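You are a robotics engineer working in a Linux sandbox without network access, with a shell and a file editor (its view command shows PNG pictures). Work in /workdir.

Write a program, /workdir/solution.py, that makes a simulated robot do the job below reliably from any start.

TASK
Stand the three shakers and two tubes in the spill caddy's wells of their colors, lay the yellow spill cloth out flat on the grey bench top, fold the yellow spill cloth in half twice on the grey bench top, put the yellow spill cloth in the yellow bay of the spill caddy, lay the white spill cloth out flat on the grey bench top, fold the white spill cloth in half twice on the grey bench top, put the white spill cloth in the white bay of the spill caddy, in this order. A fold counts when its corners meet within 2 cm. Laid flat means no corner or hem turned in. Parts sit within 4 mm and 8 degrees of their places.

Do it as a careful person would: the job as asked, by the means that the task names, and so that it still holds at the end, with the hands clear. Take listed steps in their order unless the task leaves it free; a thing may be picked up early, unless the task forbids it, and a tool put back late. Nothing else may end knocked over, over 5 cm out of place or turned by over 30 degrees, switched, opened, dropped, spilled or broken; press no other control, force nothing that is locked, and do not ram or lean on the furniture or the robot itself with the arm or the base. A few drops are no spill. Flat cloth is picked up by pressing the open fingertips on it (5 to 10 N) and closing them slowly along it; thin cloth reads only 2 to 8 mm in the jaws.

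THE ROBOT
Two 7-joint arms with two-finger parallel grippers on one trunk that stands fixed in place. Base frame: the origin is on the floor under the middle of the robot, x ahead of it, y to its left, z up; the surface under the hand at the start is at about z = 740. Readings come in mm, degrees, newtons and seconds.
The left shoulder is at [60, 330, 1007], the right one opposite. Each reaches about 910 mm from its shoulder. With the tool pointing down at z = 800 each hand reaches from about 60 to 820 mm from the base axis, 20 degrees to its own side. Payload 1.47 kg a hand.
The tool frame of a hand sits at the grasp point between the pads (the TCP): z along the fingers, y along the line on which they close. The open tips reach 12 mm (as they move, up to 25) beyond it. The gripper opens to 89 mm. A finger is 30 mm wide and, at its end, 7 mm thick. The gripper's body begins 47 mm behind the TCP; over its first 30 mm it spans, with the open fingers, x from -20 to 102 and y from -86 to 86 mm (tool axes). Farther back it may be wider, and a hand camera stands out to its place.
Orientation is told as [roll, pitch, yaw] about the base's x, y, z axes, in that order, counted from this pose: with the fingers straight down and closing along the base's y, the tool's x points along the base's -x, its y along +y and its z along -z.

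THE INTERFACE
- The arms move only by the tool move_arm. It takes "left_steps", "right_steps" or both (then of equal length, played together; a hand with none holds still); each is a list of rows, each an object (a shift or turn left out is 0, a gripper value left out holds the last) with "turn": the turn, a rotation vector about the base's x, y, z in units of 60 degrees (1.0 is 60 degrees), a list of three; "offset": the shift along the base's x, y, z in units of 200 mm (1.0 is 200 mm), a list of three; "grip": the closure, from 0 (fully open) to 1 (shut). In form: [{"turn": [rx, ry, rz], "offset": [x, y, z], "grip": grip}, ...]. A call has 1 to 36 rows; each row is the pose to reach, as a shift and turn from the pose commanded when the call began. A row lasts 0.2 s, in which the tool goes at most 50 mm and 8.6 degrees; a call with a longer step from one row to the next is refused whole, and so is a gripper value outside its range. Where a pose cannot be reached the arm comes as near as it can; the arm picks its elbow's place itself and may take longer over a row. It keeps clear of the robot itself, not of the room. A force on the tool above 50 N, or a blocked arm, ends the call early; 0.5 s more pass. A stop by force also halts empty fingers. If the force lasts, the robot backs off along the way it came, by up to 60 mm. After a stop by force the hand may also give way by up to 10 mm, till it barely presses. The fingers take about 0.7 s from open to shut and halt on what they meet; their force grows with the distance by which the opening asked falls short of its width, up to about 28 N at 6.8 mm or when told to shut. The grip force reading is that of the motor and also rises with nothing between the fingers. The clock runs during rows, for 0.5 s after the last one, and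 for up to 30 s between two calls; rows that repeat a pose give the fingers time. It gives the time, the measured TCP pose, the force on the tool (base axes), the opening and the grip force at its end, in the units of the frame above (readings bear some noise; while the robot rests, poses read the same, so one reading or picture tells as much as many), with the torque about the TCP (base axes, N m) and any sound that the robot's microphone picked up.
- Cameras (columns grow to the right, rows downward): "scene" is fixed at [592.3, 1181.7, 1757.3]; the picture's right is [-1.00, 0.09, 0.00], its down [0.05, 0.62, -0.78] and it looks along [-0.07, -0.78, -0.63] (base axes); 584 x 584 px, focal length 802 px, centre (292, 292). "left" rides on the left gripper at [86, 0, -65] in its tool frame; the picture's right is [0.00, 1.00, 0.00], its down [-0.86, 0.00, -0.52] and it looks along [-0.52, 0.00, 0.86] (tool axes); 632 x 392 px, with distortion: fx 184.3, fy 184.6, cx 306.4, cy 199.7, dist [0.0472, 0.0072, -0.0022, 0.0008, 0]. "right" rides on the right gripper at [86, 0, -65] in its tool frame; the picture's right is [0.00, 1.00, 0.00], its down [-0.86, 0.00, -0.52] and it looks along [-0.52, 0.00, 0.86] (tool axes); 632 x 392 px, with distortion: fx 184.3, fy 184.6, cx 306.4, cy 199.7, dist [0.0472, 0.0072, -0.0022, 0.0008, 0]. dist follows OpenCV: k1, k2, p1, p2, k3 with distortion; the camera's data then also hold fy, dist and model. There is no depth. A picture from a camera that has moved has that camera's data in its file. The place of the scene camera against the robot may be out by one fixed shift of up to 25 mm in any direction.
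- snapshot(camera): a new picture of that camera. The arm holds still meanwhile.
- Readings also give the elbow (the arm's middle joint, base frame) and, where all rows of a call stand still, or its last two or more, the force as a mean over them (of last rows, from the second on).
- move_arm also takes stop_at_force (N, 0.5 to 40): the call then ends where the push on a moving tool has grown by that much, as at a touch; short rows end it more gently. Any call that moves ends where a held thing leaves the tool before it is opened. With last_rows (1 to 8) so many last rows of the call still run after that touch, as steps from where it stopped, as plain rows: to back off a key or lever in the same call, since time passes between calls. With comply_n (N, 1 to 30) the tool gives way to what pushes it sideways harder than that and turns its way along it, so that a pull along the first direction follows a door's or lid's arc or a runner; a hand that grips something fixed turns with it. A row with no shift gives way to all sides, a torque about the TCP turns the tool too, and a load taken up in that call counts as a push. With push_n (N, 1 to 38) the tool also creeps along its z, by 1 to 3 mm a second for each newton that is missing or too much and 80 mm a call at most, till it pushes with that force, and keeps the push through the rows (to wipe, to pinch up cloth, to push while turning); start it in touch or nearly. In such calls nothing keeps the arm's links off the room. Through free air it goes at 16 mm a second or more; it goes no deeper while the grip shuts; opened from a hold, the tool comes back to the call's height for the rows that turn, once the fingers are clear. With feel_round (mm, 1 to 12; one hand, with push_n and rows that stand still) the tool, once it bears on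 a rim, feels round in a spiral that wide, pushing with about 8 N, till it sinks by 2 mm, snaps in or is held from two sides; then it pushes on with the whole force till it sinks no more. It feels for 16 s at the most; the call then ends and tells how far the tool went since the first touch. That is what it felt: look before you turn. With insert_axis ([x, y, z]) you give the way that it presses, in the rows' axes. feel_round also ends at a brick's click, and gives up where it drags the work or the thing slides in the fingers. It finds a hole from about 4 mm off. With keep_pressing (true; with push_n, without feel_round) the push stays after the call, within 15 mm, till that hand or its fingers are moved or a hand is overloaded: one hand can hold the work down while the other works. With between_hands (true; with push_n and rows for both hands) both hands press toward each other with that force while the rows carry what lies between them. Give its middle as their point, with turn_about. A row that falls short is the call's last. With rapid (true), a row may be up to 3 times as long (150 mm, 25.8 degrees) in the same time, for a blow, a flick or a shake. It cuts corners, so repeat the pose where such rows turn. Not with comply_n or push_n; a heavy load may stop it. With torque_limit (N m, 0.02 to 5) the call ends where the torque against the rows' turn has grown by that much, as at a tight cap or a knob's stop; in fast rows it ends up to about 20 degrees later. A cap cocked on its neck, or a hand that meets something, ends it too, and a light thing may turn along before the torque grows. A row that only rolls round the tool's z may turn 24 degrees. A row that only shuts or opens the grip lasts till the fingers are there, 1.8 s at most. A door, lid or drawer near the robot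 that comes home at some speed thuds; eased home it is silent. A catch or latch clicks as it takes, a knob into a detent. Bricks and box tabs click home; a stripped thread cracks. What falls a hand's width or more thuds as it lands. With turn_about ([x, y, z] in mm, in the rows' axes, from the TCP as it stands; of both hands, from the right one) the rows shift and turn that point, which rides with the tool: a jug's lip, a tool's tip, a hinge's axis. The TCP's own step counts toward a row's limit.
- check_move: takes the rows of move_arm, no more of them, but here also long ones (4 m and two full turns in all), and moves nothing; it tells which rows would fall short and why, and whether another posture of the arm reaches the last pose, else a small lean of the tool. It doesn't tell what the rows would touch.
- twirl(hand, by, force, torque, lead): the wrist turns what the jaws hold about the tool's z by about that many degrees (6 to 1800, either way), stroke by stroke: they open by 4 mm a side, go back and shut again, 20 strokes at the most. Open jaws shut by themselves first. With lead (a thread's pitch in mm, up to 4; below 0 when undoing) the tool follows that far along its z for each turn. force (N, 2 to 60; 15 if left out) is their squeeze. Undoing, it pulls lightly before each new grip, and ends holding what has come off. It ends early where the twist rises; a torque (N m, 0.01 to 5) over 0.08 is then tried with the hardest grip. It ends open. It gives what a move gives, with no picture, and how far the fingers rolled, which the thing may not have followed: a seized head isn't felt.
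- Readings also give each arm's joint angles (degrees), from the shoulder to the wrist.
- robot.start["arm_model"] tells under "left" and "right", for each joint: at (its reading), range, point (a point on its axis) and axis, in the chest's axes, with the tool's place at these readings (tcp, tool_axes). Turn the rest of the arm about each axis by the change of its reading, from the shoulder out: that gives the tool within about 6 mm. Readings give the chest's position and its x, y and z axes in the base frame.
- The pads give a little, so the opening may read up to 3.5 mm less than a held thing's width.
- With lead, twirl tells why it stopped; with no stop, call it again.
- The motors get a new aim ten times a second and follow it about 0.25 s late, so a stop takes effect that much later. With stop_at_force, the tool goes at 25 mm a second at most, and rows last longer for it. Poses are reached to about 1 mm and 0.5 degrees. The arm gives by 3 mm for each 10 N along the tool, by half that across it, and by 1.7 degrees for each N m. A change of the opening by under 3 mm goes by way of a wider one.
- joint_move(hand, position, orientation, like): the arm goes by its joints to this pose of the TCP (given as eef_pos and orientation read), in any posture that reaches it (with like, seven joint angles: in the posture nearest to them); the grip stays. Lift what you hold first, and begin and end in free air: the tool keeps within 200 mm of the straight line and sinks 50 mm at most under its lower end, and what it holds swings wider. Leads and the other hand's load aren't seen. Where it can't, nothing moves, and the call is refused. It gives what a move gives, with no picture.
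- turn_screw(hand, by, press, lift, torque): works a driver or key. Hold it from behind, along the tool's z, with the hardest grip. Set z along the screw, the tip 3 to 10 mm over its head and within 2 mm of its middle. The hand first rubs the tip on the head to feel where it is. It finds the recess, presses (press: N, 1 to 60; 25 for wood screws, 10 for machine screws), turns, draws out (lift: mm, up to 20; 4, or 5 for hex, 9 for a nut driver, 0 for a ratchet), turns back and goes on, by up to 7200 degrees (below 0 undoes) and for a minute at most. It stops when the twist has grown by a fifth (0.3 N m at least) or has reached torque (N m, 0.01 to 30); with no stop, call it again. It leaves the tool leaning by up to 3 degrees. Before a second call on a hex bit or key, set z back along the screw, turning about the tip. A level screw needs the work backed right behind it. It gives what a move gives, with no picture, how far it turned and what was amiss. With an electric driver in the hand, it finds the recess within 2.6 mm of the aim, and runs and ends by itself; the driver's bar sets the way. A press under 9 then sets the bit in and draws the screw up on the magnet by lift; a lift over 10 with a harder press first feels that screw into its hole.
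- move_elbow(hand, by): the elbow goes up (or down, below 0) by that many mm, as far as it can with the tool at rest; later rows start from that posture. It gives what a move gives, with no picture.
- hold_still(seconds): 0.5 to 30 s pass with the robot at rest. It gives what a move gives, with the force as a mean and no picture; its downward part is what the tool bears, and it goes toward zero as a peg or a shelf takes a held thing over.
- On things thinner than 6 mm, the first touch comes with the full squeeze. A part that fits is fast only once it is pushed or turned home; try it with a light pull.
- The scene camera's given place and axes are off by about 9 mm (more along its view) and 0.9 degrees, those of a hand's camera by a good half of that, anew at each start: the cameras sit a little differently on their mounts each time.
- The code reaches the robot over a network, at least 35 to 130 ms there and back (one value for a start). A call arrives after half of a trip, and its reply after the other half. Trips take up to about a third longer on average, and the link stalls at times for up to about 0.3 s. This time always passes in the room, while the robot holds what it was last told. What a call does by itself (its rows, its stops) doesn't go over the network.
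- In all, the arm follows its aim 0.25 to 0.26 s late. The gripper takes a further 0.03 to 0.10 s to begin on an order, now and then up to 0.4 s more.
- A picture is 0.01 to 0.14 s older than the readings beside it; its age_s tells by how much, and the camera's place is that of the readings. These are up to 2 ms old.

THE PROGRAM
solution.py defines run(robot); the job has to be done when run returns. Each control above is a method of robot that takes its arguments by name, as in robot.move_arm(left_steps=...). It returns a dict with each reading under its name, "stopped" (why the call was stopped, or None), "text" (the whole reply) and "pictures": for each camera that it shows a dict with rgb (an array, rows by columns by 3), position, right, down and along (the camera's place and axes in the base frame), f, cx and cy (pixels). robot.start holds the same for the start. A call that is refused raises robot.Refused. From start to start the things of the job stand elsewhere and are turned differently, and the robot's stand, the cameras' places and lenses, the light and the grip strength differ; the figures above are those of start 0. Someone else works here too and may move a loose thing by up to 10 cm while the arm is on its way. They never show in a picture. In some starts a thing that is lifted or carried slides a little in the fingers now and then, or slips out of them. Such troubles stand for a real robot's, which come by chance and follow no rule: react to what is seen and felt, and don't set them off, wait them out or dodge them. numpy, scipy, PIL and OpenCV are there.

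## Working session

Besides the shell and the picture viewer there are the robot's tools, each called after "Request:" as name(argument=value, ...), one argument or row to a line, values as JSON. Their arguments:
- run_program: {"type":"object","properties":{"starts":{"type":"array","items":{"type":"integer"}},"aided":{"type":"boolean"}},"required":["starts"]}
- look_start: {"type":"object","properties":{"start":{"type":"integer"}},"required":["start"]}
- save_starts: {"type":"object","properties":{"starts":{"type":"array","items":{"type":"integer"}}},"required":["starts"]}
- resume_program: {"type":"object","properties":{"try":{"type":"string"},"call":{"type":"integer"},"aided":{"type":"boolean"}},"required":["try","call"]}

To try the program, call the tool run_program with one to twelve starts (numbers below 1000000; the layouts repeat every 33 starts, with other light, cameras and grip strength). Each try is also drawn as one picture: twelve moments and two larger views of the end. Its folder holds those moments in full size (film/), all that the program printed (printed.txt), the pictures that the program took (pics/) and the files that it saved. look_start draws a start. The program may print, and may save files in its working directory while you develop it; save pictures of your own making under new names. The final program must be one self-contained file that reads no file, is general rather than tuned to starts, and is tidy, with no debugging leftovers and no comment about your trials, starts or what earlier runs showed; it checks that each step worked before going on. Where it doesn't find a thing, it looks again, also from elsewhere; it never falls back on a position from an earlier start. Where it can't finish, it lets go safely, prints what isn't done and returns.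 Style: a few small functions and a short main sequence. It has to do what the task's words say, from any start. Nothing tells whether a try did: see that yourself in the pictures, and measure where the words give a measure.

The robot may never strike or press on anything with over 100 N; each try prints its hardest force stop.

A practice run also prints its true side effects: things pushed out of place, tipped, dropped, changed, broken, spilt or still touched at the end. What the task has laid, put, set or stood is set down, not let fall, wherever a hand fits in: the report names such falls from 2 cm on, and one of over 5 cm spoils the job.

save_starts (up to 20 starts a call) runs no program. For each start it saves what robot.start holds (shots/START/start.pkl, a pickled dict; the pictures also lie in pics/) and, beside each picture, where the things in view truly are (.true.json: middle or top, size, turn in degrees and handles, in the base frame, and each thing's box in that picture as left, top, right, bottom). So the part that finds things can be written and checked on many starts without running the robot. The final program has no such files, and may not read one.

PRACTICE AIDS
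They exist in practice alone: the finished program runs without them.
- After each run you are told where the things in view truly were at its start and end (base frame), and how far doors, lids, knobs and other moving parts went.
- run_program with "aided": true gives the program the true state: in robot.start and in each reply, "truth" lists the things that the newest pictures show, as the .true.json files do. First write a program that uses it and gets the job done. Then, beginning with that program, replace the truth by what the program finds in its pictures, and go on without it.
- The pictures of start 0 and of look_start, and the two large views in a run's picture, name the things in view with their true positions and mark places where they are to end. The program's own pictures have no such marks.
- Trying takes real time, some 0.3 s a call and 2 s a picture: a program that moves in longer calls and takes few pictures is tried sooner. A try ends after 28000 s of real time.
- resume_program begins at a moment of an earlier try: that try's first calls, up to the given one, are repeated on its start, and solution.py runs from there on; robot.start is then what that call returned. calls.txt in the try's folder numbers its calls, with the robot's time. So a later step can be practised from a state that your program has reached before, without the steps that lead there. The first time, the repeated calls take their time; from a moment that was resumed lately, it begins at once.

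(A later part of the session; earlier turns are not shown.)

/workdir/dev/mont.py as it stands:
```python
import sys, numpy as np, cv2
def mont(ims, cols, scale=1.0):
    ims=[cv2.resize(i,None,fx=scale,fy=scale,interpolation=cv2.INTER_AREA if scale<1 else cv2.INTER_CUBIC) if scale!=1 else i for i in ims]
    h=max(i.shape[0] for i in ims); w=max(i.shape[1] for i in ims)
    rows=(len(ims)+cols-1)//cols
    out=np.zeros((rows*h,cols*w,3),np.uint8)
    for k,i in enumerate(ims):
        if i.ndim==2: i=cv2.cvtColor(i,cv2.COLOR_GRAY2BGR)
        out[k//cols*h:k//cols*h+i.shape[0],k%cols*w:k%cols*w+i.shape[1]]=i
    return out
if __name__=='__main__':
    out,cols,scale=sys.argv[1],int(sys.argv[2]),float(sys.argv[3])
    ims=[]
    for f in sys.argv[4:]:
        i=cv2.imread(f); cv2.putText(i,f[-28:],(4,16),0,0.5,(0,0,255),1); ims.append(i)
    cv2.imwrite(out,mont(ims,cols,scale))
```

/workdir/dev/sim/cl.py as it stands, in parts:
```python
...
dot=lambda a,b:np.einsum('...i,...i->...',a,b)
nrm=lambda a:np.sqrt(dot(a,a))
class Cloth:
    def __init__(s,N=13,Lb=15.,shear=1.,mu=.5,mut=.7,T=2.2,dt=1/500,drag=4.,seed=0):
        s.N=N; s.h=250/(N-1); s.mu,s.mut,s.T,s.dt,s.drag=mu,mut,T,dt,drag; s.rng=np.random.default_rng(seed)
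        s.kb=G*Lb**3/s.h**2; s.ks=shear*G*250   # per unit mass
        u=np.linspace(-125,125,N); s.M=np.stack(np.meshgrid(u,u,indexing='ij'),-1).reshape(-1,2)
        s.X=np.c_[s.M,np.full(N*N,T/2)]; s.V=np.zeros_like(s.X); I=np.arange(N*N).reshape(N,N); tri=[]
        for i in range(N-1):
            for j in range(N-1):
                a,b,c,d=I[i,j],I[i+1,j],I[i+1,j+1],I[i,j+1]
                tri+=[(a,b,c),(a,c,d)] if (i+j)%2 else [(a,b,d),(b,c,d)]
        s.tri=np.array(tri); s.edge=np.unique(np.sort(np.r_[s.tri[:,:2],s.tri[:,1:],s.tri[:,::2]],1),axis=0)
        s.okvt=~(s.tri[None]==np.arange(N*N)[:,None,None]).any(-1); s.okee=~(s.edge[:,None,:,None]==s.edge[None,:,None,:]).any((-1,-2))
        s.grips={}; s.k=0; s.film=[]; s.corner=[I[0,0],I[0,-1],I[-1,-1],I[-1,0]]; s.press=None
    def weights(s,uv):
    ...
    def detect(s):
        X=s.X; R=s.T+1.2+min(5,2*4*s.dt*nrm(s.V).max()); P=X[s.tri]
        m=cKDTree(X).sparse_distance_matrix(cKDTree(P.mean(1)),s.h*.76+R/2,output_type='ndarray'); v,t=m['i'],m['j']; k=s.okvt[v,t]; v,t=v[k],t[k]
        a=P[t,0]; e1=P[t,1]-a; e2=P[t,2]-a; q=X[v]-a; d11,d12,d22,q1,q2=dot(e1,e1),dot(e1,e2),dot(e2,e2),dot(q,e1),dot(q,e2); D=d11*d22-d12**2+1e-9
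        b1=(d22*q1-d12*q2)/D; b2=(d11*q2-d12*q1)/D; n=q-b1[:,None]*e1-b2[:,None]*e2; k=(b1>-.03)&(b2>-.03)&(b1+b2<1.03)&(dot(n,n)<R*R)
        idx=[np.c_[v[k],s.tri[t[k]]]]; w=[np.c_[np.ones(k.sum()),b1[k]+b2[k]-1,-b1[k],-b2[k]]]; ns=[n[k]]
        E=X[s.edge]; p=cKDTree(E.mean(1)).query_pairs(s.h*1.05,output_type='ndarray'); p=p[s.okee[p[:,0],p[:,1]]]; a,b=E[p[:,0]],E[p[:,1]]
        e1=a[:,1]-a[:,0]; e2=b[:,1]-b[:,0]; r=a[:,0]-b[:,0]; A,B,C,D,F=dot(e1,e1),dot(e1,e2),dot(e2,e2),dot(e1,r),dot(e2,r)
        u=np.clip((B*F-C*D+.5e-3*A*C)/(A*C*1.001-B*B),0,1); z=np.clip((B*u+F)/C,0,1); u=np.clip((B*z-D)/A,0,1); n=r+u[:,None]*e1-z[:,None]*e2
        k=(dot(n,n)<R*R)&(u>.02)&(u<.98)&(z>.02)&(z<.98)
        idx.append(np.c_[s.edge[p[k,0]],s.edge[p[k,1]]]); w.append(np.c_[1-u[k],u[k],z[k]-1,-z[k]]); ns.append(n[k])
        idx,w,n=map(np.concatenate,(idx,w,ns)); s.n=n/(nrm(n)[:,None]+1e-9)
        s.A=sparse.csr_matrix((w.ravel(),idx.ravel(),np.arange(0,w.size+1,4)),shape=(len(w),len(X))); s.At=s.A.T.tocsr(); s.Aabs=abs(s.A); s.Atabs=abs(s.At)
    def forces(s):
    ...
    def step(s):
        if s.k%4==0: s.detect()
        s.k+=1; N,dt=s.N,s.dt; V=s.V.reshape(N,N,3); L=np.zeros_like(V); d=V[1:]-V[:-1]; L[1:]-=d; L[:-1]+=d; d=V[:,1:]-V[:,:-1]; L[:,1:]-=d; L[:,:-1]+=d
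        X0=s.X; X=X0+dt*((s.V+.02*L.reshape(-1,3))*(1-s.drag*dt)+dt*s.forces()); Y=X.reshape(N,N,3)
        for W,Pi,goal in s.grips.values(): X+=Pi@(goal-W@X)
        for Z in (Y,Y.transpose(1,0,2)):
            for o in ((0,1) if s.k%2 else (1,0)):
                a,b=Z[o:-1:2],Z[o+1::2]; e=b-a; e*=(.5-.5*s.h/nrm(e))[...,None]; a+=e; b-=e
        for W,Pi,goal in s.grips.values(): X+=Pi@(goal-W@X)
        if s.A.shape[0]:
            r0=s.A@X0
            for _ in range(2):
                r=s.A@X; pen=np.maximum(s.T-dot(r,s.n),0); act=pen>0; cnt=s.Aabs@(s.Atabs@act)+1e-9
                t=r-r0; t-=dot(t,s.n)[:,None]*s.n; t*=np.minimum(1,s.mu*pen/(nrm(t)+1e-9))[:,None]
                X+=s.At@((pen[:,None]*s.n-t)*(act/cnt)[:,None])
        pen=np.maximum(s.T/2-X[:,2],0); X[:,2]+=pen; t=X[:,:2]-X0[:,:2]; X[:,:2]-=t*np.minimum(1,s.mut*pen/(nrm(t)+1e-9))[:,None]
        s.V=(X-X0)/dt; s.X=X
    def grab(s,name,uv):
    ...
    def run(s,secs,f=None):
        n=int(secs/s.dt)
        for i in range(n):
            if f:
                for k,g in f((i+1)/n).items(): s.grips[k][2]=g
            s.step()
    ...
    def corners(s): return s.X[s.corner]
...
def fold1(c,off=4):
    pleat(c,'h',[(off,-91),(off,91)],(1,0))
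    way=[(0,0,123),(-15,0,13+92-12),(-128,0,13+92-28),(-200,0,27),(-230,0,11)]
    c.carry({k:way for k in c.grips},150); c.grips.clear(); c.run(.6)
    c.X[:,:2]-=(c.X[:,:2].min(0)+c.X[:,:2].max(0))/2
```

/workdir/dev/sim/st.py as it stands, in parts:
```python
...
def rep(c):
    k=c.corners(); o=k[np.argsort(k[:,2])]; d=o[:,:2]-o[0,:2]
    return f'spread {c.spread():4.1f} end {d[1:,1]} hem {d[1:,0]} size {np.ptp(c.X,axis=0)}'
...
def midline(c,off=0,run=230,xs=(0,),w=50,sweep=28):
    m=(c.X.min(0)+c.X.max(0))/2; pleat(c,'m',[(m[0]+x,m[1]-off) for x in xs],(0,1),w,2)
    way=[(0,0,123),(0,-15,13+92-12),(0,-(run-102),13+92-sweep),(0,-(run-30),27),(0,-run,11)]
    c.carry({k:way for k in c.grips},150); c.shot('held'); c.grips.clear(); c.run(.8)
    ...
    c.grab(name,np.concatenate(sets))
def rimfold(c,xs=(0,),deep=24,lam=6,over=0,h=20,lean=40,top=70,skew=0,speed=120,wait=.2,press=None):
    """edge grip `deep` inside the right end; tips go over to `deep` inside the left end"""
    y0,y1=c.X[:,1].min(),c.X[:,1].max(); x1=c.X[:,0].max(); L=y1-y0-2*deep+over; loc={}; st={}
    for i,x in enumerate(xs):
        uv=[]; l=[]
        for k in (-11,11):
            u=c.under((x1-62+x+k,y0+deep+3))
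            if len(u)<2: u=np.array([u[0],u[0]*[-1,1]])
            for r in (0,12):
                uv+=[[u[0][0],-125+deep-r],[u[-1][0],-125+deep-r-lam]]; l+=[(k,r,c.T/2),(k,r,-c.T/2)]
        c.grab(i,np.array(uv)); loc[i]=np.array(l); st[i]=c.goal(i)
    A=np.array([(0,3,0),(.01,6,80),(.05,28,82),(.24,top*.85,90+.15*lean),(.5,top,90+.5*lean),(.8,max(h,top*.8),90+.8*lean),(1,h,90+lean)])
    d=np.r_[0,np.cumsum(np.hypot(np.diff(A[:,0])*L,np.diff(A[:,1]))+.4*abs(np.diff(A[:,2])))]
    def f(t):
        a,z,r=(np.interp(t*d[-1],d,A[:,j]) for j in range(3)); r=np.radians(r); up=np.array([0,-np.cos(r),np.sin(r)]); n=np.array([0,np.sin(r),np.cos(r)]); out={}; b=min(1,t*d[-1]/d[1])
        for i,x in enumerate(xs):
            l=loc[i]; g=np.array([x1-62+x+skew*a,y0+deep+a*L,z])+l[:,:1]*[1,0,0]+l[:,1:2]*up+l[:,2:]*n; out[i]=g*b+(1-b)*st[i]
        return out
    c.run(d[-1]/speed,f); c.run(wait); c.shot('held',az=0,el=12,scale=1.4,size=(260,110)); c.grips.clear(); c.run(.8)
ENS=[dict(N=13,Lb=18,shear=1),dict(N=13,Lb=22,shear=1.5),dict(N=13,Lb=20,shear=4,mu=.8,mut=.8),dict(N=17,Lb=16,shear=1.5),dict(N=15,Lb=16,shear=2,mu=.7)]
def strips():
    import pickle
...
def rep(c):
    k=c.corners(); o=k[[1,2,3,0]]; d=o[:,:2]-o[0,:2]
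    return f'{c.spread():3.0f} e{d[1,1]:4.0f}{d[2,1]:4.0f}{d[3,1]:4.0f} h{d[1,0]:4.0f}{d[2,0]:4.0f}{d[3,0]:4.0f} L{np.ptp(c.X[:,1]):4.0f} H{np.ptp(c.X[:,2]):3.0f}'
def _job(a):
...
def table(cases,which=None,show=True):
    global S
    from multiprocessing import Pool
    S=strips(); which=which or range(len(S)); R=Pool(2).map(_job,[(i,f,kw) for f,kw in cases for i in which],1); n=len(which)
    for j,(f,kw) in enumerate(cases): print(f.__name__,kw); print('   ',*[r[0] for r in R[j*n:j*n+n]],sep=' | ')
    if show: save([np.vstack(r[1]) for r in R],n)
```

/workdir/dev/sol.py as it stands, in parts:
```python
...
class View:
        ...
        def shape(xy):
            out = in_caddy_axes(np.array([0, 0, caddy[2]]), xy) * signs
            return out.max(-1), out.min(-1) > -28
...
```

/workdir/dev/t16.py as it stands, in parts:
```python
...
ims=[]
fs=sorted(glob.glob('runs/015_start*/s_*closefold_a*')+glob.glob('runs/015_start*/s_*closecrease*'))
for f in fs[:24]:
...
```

```bash
cd /workdir/dev/sim; python3 - <<'E'
s=open('cl.py').read()
s=s.replace("idx=[np.c_[v[k],s.tri[t[k]]]];","ids=[v[k]*len(s.tri)+t[k]]; idx=[np.c_[v[k],s.tri[t[k]]]];")
s=s.replace("        idx,w,n=map(np.concatenate,(idx,w,ns)); s.n=n/(nrm(n)[:,None]+1e-9)\n",
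"""        ids.append(10**6+p[k,0]*len(s.edge)+p[k,1]); s.ne=0; mus=[np.full(sum(map(len,ids)),s.mu)]; ext=[np.zeros((len(mus[0]),3))]; own=[np.full(len(mus[0]),-1)]; th=[np.full(len(mus[0]),s.T)]
        for j,(c,Rm,half) in enumerate(s.boxes):
            S=(X[s.sidx]*s.sw[...,None]).sum(1); q=(S-c)@Rm; cl=np.clip(q,-half,half); d=q-cl; ins=(d==0).all(1)
            if ins.any():
                ax=np.argmax(abs(q[ins])-half,1); r=np.flatnonzero(ins); cl[r,ax]=np.sign(q[r,ax])*half[ax]; d[r,ax]=np.sign(q[r,ax])
            k=np.flatnonzero(dot(d,d)<R*R); ids.append(10**7*(j+1)+k); idx.append(s.sidx[k]); w.append(s.sw[k]); ns.append(d[k]@Rm.T); ext.append(cl[k]); own.append(np.full(len(k),j)); mus.append(np.full(len(k),s.muf)); th.append(np.full(len(k),s.T/2))
        idx,w,n,ids,s.mus,s.ext,s.own,s.th=map(np.concatenate,(idx,w,ns,ids,mus,ext,own,th)); s.n=n/(nrm(n)[:,None]+1e-9)
        f=np.zeros((len(ids),3)); _,a,b=np.intersect1d(ids,s.ids,return_indices=True); f[a]=s.f[b]; s.f,s.ids=f,ids
""")
s=s.replace("s.press=None","""s.ids=np.zeros(0,int); s.f=np.zeros((0,3)); s.ft=np.zeros((N*N,3)); s.boxes=[]; s.old=[]; s.muf=1.0
        fr=np.array([0,.25,.5,.75]); e=s.edge; s.sidx=np.repeat(np.c_[e,e],4,0); t=np.tile(fr+.125,len(e)); s.sw=np.c_[1-t,t,0*t,0*t]; s.sidx=np.r_[s.sidx,np.repeat(np.arange(N*N)[:,None],4,1)]; s.sw=np.r_[s.sw,np.tile([1.,0,0,0],(N*N,1))]""")
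a=s.index("        for W,Pi,goal in s.grips.values(): X+=Pi@(goal-W@X)"); b=s.index("        s.V=(X-X0)/dt")
s=s[:a]+'''        has=s.A.shape[0]>0; s.ft*=.98; X+=s.ft
        if has:
            s.f*=.98; X+=s.At@s.f; r0=s.A@X0; mv=np.zeros_like(r0); e0=np.zeros_like(r0)
            for j,((c,Rm,_),(c0,R0,_)) in enumerate(zip(s.boxes,s.old if len(s.old)==len(s.boxes) else s.boxes)):
                k=s.own==j; e0[k]=c0+s.ext[k]@R0.T; mv[k]=c+s.ext[k]@Rm.T-e0[k]
            g=dot(r0-e0,s.n)-s.th; want=r0+mv-np.where(g>0,g,np.maximum(.15*g,-.1))[:,None]*s.n; cnt=(s.Aabs@(s.Atabs@(g<.6))+s.Aabs@np.ones(len(X))*(g>=.6))[:,None]
        s.old=list(s.boxes); g0=X0[:,2]-s.T/2; low=np.c_[X0[:,:2],X0[:,2]-np.where(g0>0,g0,.3*g0)]
        for it in range(3):
            for W,Pi,goal in s.grips.values(): X+=Pi@(goal-W@X)
            if it<2:
              for Z in (Y,Y.transpose(1,0,2)):
                for o in (it,1-it):
                    a,b=Z[o:-1:2],Z[o+1::2]; e=b-a; e*=(.5-.5*s.h/nrm(e))[...,None]; a+=e; b-=e
            if has:
                f=s.f-(s.A@X-want)/cnt; fn=dot(f,s.n); t=f-fn[:,None]*s.n; fn=np.clip(fn,0,1.0); f=fn[:,None]*s.n+t*np.minimum(1,s.mus*fn/(nrm(t)+1e-12))[:,None]; X+=s.At@(f-s.f); s.f=f
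            f=s.ft-(X-low); f[:,2]=np.maximum(f[:,2],0); f[:,:2]*=np.minimum(1,s.mut*f[:,2]/(nrm(f[:,:2])+1e-12))[:,None]; X+=f-s.ft; s.ft=f
'''+s[b:]
open('cl.py','w').write(s)
E
rm -f strips.pkl; cat > e3.py <<'E'
from st import *
table([(rimfold,dict(lam=6)),(rimfold,dict(xs=(-35,38))),(midline,dict())])
E
time python3 e3.py
```

```text
{'N': 13, 'Lb': 18, 'shear': 1} [  58. -125.    1.   58.  125.    1.   59.  125.    3.   59. -125.    3.] [125. 250.  20.]
{'N': 13, 'Lb': 22, 'shear': 1.5} [  59. -125.    1.   60.  125.    1.   62.  126.    3.   62. -124.    3.] [127. 252.  10.]
{'N': 13, 'Lb': 20, 'shear': 4, 'mu': 0.8, 'mut': 0.8} [  58. -126.    1.   62.  124.    1.   65.  126.    3.   58. -125.    3.] [129. 253.  20.]
{'N': 17, 'Lb': 16, 'shear': 1.5} [  59. -125.    1.   58.  126.    1.   61.  124.    3.   61. -126.    3.] [127. 252.   9.]
{'N': 15, 'Lb': 16, 'shear': 2, 'mu': 0.7} [  54. -125.    1.   53.  126.    1.   55.  124.    3.   51. -126.    3.] [126. 252.  23.]
rimfold {'lam': 6}
    |  13 e   8   6  -4 h   0 -11  -2 L 133 H 31 |  13 e   7   5  -5 h   1  -0  -3 L 131 H 17 |  20 e   7   7  -6 h   1 -11   3 L 133 H 22 |   9 e   6   6  -2 h   1   1   2 L 131 H 19 |  17 e   6   6  -3 h  10  -2  -3 L 133 H 46
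rimfold {'xs': (-35, 38)}
    |  22 e   7   0  -8 h  -0   1   8 L 132 H 26 |  14 e   6   5  -3 h   1  -1  -2 L 130 H 25 |  15 e   5  -0  -8 h   1   1   5 L 131 H 22 |  10 e   7   6  -2 h   1  -2   1 L 132 H 18 |  15 e   6   7  -3 h  12   5   1 L 132 H 41
midline {}
    |  29 e  11 -17   6 h -15 -13  -9 L 133 H 32 |  10 e  -8  -9  -1 h   3   1  -1 L 134 H 28 |  12 e   0  -9  -0 h   2  -4  -2 L 124 H 42 |  19 e -13   2   3 h   4  -6  -6 L 130 H 19 |  32 e -10 -20  -0 h  12  18  -8 L 131 H 38
real	0m34.431s
user	0m49.915s
sys	0m0.100s
```

```bash
cd /workdir/dev/sim; cat > e3.py <<'E'
from st import *
table([(rimfold,dict(deep=45,lam=6,h=26,lean=38)),(rimfold,dict(deep=45,lam=16,h=26,lean=38)),(rimfold,dict(deep=32,lam=12,h=22,lean=38))])
E
time python3 e3.py
```

```text
rimfold {'deep': 45, 'lam': 6, 'h': 26, 'lean': 38}
    |  13 e   8   8  -3 h  -1  -9  -4 L 134 H 28 |  11 e   7   6  -0 h   0  -3  -7 L 131 H 20 |  13 e   8   8  -4 h   0  -8  -2 L 133 H 21 |   9 e   7   7  -0 h   1  -3  -3 L 132 H 18 |  69 e   4   9 -46 h   5 -35  -6 L 128 H 49
rimfold {'deep': 45, 'lam': 16, 'h': 26, 'lean': 38}
    |  13 e  13   9   1 h  -2  -4   1 L 135 H 25 |  17 e   7   4  -9 h   1  -1  -4 L 131 H 22 |  20 e   6   5 -10 h   0 -13 -10 L 131 H 22 |  17 e   6   5 -10 h   1  -2  -2 L 131 H 19 |  25 e  -4   3 -19 h  15  -6   4 L 130 H 47
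rimfold {'deep': 32, 'lam': 12, 'h': 22, 'lean': 38}
    |  19 e  10  10  -6 h  -3  -8   3 L 135 H 29 |  15 e   6   3  -8 h   0   1  -1 L 131 H 20 |  16 e   7   6  -8 h   0  -8  -3 L 132 H 20 |  12 e   6   5  -4 h   1  -1  -1 L 132 H 17 |  17 e   5   4  -8 h   9  -7   2 L 131 H 50
real	0m15.112s
user	0m27.938s
sys	0m0.343s
```

View /workdir/dev/view/a.png

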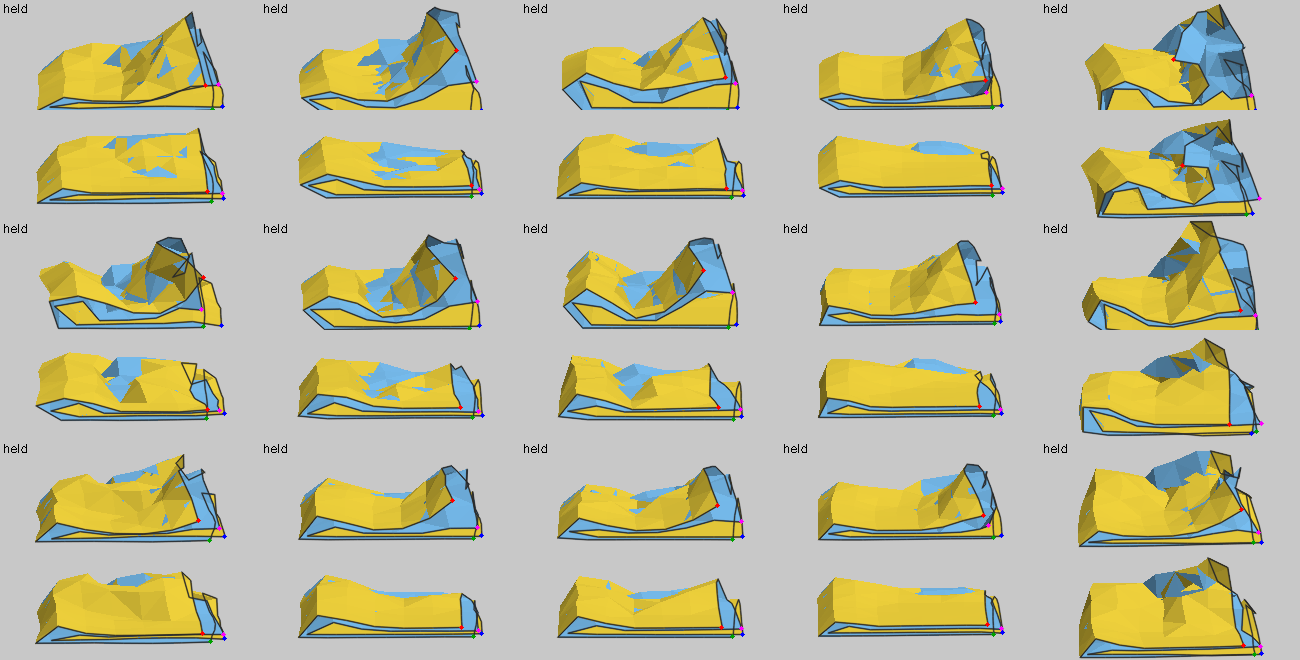

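```bash
cd /workdir; grep -n "def fold_b" -A22 dev/parts_015/*.py runs/015_start112/*.py dev/*.txt | cut -c1-220 | head -30; python3 - <<'E'
import sys,glob,cv2,re; sys.path.insert(0,'dev')
from mont import mont
ims=[]
for d in sorted(glob.glob('runs/015_start*')):
    f=sorted(glob.glob(d+'/s_*.png'))
    for k in [i for i,x in enumerate(f) if 'fold_b' in x]:
      for x in f[k-3:k+1]:
        i=cv2.imread(x); i=cv2.resize(i,None,fx=250/i.shape[1],fy=250/i.shape[1],interpolation=cv2.INTER_CUBIC)[:200]; cv2.putText(i,d[-3:],(2,30),0,.45,(0,0,255),1); ims.append(i)
cv2.imwrite('dev/view/a.png',mont(ims,4,1.0))
E
grep -h -A18 "FOLD fold_b" runs/015_start112/log.txt | sed -E 's/ J\[[^]]*\]//g; s/ E\[[^]]*\]//g' | cut -c1-150
```

```text
FOLD fold_b {}
   #258 t=539.1 rt=1273   R19 [338.7, -400.6, 1028.1] [0.0, 0.1, 179.9] F[0.0, 0.3, -0.3] w88.8 g0.0
   #259 t=541.8 rt=1277   L11 [420.2, 165.0, 878.4] [4.4, 0.0, -179.7] F[0.6, 0.1, 0.1] w51.9 g0.1
   #260 t=543.3 rt=1279   L5 [420.4, 163.5, 788.3] [4.4, 0.0, -179.7] F[-0.5, 0.8, -0.2] w51.9 g0.0
   #261 t=544.8 rt=1282  {'stop_at_force': 5} L4 [420.9, 164.2, 767.7] [4.5, 0.0, -179.7] F[-0.7, 0.8, 1.6] w51.9 g0.2
   #262 t=546.1 rt=1286  {'push_n': 7} L4 [421.0, 163.4, 765.9] [4.8, 0.2, -179.8] F[-0.6, -0.3, 6.4] w52.3 g1.7
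split [[-0.18, 0.0, 0.0]]
   #263 t=554.0 rt=1319  {'push_n': 7} L12 [422.4, 142.7, 770.5] [4.1, 0.3, -179.7] F[0.3, 0.6, 6.5] w6.6 g8.5
PINCH 52 7 [6.6]
   #264 t=557.8 rt=1333   L16 [418.8, 161.6, 990.2] [0.1, -0.4, -179.7] F[0.5, 0.0, 0.2] w6.6 g7.9
   #265 snap pics/318_left.png
   #266 t=561.4 rt=1347   L15 [420.8, 31.0, 872.9] [0.2, -0.1, -179.6] F[-0.2, 0.0, 0.5] w6.6 g7.4
   #267 snap pics/320_left.png
   #268 t=564.3 rt=1360   L12 [419.8, 113.2, 781.3] [0.0, -0.1, -179.5] F[-0.3, -0.2, 2.7] w6.6 g6.4
   #269 snap pics/322_left.png
   #270 t=566.5 rt=1369   L7 [419.9, 134.1, 780.2] [0.0, -0.2, -179.4] F[0.4, 0.6, 0.4] w50.2 g0.0
   #271 t=568.3 rt=1372   L6 [419.3, 133.6, 918.5] [-0.1, -0.1, -179.5] F[0.1, -0.2, -0.6] w50.2 g0.0
   #272 t=570.4 rt=1375   L8 [339.8, 399.3, 1028.3] [0.3, -0.1, -180.0] F[-0.3, -0.3, -0.6] w50.2 g0.1
   #273 t=573.3 rt=1378   R12 [374.6, 7.6, 1036.6] [-0.1, 13.9, -133.1] F[-0.2, 0.7, 0.0] w88.8 g0.1
```

View /workdir/dev/view/a.png

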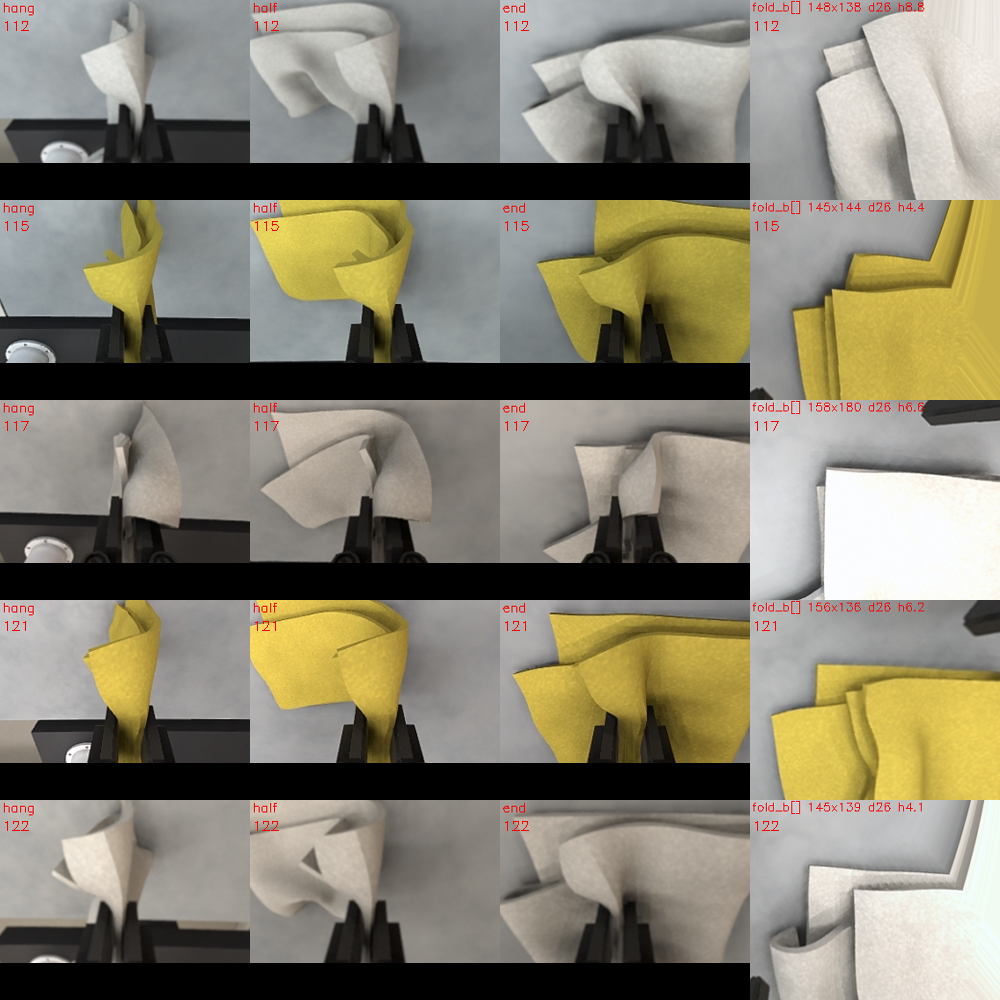

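```bash
cd /workdir; python3 - <<'E'
import re,glob
for f in sorted(glob.glob('runs/016_*/log.txt')):
    prev=None; w=None; out=[]
    L=open(f).read().split('\n')
    for i,l in enumerate(L):
        if l.startswith('RIM'): w=l.split()[3]
        m=re.match(r'SEE \d+ (\w+) (\S+) \d \[ *(\S+) +(\S+) *\] side (\S+) box (\S+) (\S+)',l)
        if m:
            cur=(m[2],*map(float,m.groups()[2:]))
            if re.match(r'fold[0-5]',m[2]) and prev and cur[4]<165 and prev[4]>240:
                p=next(x for x in L[i:] if x.startswith('PACK')).split()
                out.append(f'{m[2]} w{w} drag {cur[2]+float(p[5])/2-prev[2]-prev[4]/2:.0f} dx {cur[1]-prev[1]:.0f} L{float(p[5]):.0f} lag {float(p[8]):.0f}')
            prev=cur
    print(f[14:17],' | '.join(out))
E
```

```text
124 fold4 w6.9 drag 24 dx 3 L146 lag 54 | fold5 w5.2 drag 18 dx 3 L141 lag 55 | fold0 w14.3 drag 34 dx -8 L138 lag 30
125 fold5 w7.3 drag 14 dx 2 L137 lag 42 | fold0 w8.1 drag 21 dx 3 L134 lag 29 | fold1 w8.8 drag 30 dx 2 L132 lag 48
126 fold0 w9.5 drag 26 dx -8 L132 lag 31
127 fold1 w7.9 drag 29 dx -1 L136 lag 37 | fold3 w10.1 drag 24 dx 8 L129 lag 34
128 fold2 w6.8 drag 21 dx 9 L136 lag 56 | fold3 w8.4 drag 33 dx -2 L134 lag 39 | fold4 w7.9 drag 30 dx -6 L133 lag 43 | fold5 w6.4 drag 19 dx 6 L143 lag -18
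129 
130 fold4 w7.5 drag 24 dx -1 L131 lag 34 | fold5 w8.0 drag 17 dx 0 L145 lag 46 | fold0 w12.8 drag 23 dx -7 L128 lag 27 | fold1 w8.5 drag 42 dx -2 L149 lag 6
131 fold5 w6.8 drag 18 dx 3 L132 lag 44 | fold0 w8.6 drag 33 dx 0 L138 lag -18
132 fold0 w12.0 drag 32 dx -2 L134 lag 33 | fold1 w8.5 drag 44 dx -8 L151 lag 4 | fold2 w13.3 drag 25 dx 2 L132 lag 24
133 fold1 w9.2 drag 32 dx 8 L138 lag 43 | fold2 w13.9 drag 41 dx 8 L149 lag -18 | fold3 w10.8 drag 31 dx 0 L133 lag 44
134 fold2 w6.5 drag 22 dx 2 L142 lag 51
135 fold3 w9.9 drag 39 dx 4 L148 lag 52 | fold4 w6.9 drag 24 dx -4 L135 lag -18 | fold5 w7.2 drag 22 dx 4 L134 lag 40 | fold0 w8.3 drag 24 dx 2 L131 lag 24
```

```bash
cd /workdir/dev/sim; python3 - <<'E'
s=open('st.py').read()
s=s.replace("speed=120,wait=.2,press=None):","speed=120,wait=.2,press=None,arc=None,keep=False):")
s=s.replace("    d=np.r_[0,np.cumsum(np.hypot","    if arc: A=np.array([(0,3,0),(.01,6,80)]+arc)\n    d=np.r_[0,np.cumsum(np.hypot")
s=s.replace("size=(260,110)); c.grips.clear(); c.run(.8)\nENS","size=(260,110))\n    if not keep: c.grips.clear(); c.run(.8)\nENS")
s=s.replace("H{np.ptp(c.X[:,2]):3.0f}'","H{np.ptp(c.X[:,2]):3.0f} d{o[0,1]-125:3.0f}'")
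s+='''REAL=dict(deep=45,over=-5,lam=8,arc=[(.03,28,82),(.23,58,96),(.52,68,109),(.81,55,120),(1,26,128)],speed=90)
'''
open('st.py','w').write(s)
E
cat > e4.py <<'E'
from st import *
from multiprocessing import Pool
import pickle,itertools
def job(a):
    c=Cloth(**a); fold1(c,2); k=c.corners(); out=[f'{list(a.values())} h1 {c.X[:,2].max():.0f} short {k[2,0]-k[1,0]:.0f}']
    d=copy.deepcopy(c); rimfold(d,**REAL); out.append(rep(d)); d=copy.deepcopy(c); midline(d); out.append(rep(d))
    return out
for o in Pool(2).imap(job,[dict(N=13,Lb=Lb,shear=sh,mu=mu,mut=mut) for Lb in (17,22,27) for sh in (.6,1.5,4) for mu,mut in ((.4,.3),(.9,.4),(.9,.8))]): print(*o,sep=' | ')
E
time python3 e4.py
```

```text
[13, 17, 0.6, 0.4, 0.3] h1 22 short 4 |  16 e   6   7  -4 h   2  -8   4 L 133 H 37 d  1 |  18 e -10 -13   1 h  15  -2   4 L 136 H 44 d-253
[13, 17, 0.6, 0.9, 0.4] h1 22 short 4 |  22 e   3   4 -16 h   2  -4   4 L 132 H 33 d  1 |  20 e -12  -5  -5 h -11   6   7 L 122 H 38 d-254
[13, 17, 0.6, 0.9, 0.8] h1 22 short 2 |  40 e   7  -8  -6 h   1 -35 -11 L 132 H 29 d  0 |  28 e  -5 -12  -6 h -10 -25 -22 L 130 H 36 d-242
[13, 17, 1.5, 0.4, 0.3] h1 38 short 1 |  16 e   9   8  -2 h  -8   2  -9 L 134 H 41 d -5 |  22 e  -4  -0   5 h  -0 -19 -20 L 131 H 41 d-266
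[13, 17, 1.5, 0.9, 0.4] h1 30 short 2 |  36 e   7   8  -7 h   1  -2 -25 L 134 H 52 d -6 |  66 e  19 -47 -19 h -18 -23 -62 L 150 H 57 d-267
[13, 17, 1.5, 0.9, 0.8] h1 22 short 1 |  18 e   6   4  -8 h  -0   5  11 L 131 H 26 d -1 |  16 e   7  -7  -5 h -13 -11  -3 L 122 H 44 d-256
[13, 17, 4, 0.4, 0.3] h1 22 short -1 |  22 e   8   5 -11 h -10 -11   3 L 133 H 38 d -1 |  13 e  -0 -11   0 h -10  -7  -5 L 123 H 40 d-265
[13, 17, 4, 0.9, 0.4] h1 38 short 1 |  26 e   4   2 -17 h  -5 -11   7 L 130 H 31 d  0 |  41 e   5 -30 -23 h  -6  14  18 L 133 H 44 d-240
[13, 17, 4, 0.9, 0.8] h1 24 short 1 |  12 e   6   6  -5 h  -5 -10  -6 L 131 H 30 d  1 |  19 e -18 -11  -4 h  -5 -11  -9 L 133 H 42 d-257
[13, 22, 0.6, 0.4, 0.3] h1 20 short 2 |  15 e   4   4  -8 h  -1   7   6 L 138 H 22 d  1 |  18 e  -8  -8   8 h  -3  -7 -10 L 140 H 26 d-265
[13, 22, 0.6, 0.9, 0.4] h1 22 short 2 |  15 e   4   0 -10 h   2  -8   2 L 129 H 30 d  0 |  23 e  -4 -22  -6 h  -1   4   3 L 124 H 37 d-253
[13, 22, 0.6, 0.9, 0.8] h1 21 short 1 |  17 e   5   3  -6 h   0   8  12 L 133 H 24 d -0 |  19 e -18 -10  -2 h   2 -13  -9 L 127 H 29 d-252
[13, 22, 1.5, 0.4, 0.3] h1 21 short -0 |  19 e   5   1 -13 h  -3  -7   4 L 131 H 35 d -0 |  26 e -13  -3   4 h  -2 -22 -21 L 136 H 37 d-268
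[13, 22, 1.5, 0.9, 0.4] h1 22 short 1 |  25 e   4   0 -18 h  -1  -7  10 L 128 H 36 d -0 |  22 e  -4  -5   9 h -10 -22 -15 L 144 H 31 d-277
[13, 22, 1.5, 0.9, 0.8] h1 21 short -0 |  17 e   5   3 -11 h  -0  -6   1 L 131 H 28 d  0 |  18 e -14  -2   2 h  -9 -17 -15 L 132 H 37 d-259
[13, 22, 4, 0.4, 0.3] h1 21 short -2 |  25 e   6   2 -14 h  -4  -1  10 L 132 H 28 d  0 |  17 e  -4  -5  -5 h  -5 -16 -13 L 131 H 38 d-266
[13, 22, 4, 0.9, 0.4] h1 21 short -0 |  16 e   5   1 -10 h  -6  -7  -0 L 130 H 33 d -0 |  36 e  15 -14  -4 h -24  -3  -1 L 126 H 42 d-261
[13, 22, 4, 0.9, 0.8] h1 19 short -1 |  14 e   5  -2  -8 h  -4  -6  -1 L 130 H 30 d  1 |  78 e   7 -68 -34 h -15   5  -2 L 136 H 48 d-256
[13, 27, 0.6, 0.4, 0.3] h1 16 short 1 |  20 e   3   1  -5 h   0 -12 -17 L 127 H 23 d -0 |  24 e -13 -16  -1 h   5  -8 -15 L 136 H 28 d-251
[13, 27, 0.6, 0.9, 0.4] h1 16 short 1 |  17 e   2  -1 -15 h   1  -2  -1 L 131 H 22 d  1 |  29 e -14 -28 -24 h   1   8   8 L 151 H 27 d-236
[13, 27, 0.6, 0.9, 0.8] h1 31 short -0 |  23 e   4   0 -19 h  -0   3   4 L 132 H 21 d -2 |  19 e  -5  -9  11 h   0  -2  -4 L 147 H 25 d-256
[13, 27, 1.5, 0.4, 0.3] h1 19 short -1 |  20 e   7  -2 -12 h  -0  -1   4 L 133 H 28 d  1 |  15 e -10  -9   0 h   1  -9  -9 L 133 H 25 d-259
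[13, 27, 1.5, 0.9, 0.4] h1 15 short 2 |  13 e   4  -2  -8 h   0  -1   1 L 130 H 26 d  1 |  19 e -11 -18  -5 h   2   3   1 L 132 H 30 d-255
[13, 27, 1.5, 0.9, 0.8] h1 25 short 1 |  15 e   4  -2  -8 h   1  -1  -5 L 129 H 30 d -1 |  18 e  -5 -15   1 h   1  -9 -12 L 131 H 32 d-256
[13, 27, 4, 0.4, 0.3] h1 14 short -3 |  17 e   8   1  -8 h  -3  -2   1 L 132 H 27 d  1 |  11 e -10  -9  -1 h   2  -1  -3 L 136 H 26 d-255
[13, 27, 4, 0.9, 0.4] h1 16 short -2 |  20 e   5  -2 -14 h  -1  -1   6 L 131 H 34 d  2 |  20 e  -7 -11  -9 h -10   8   8 L 135 H 35 d-253
[13, 27, 4, 0.9, 0.8] h1 16 short 3 |  20 e   3  -3 -16 h   0  -1   1 L 128 H 27 d  0 |  13 e  -4  -3  -6 h   1 -10  -9 L 132 H 26 d-262
real	1m28.961s
user	2m45.759s
sys	0m0.455s
```

```bash
cd /workdir; ls; ls dev dev/parts; wc -l dev/parts/*
```

```text
dev
pics
runs
shots
solution.py
start0
dev:
70_cloth_run014.py.txt
__pycache__
build.sh
cl0.py
dbg.py
devx.py
lg.sh
mock.py
mont.py
off.py
parts
parts_015
rig0.py
sim
sol.py
strip.py
t1.py
t10.py
t11.py
t12.py
t13.py
t14.py
t15.py
t16.py
t17.py
t18.py
t19.py
t2.py
t3.py
t4.py
t5.py
t6.py
t7.py
t8.py
t9.py
view

dev/parts:
10_core.py
20_view.py
30_find.py
40_room.py
50_bottles.py
60_outline.py
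70_cloth.py
80_fold.py
  211 dev/parts/10_core.py
  159 dev/parts/20_view.py
  188 dev/parts/30_find.py
  162 dev/parts/40_room.py
  250 dev/parts/50_bottles.py
  112 dev/parts/60_outline.py
  248 dev/parts/70_cloth.py
  208 dev/parts/80_fold.py
 1538 total
```

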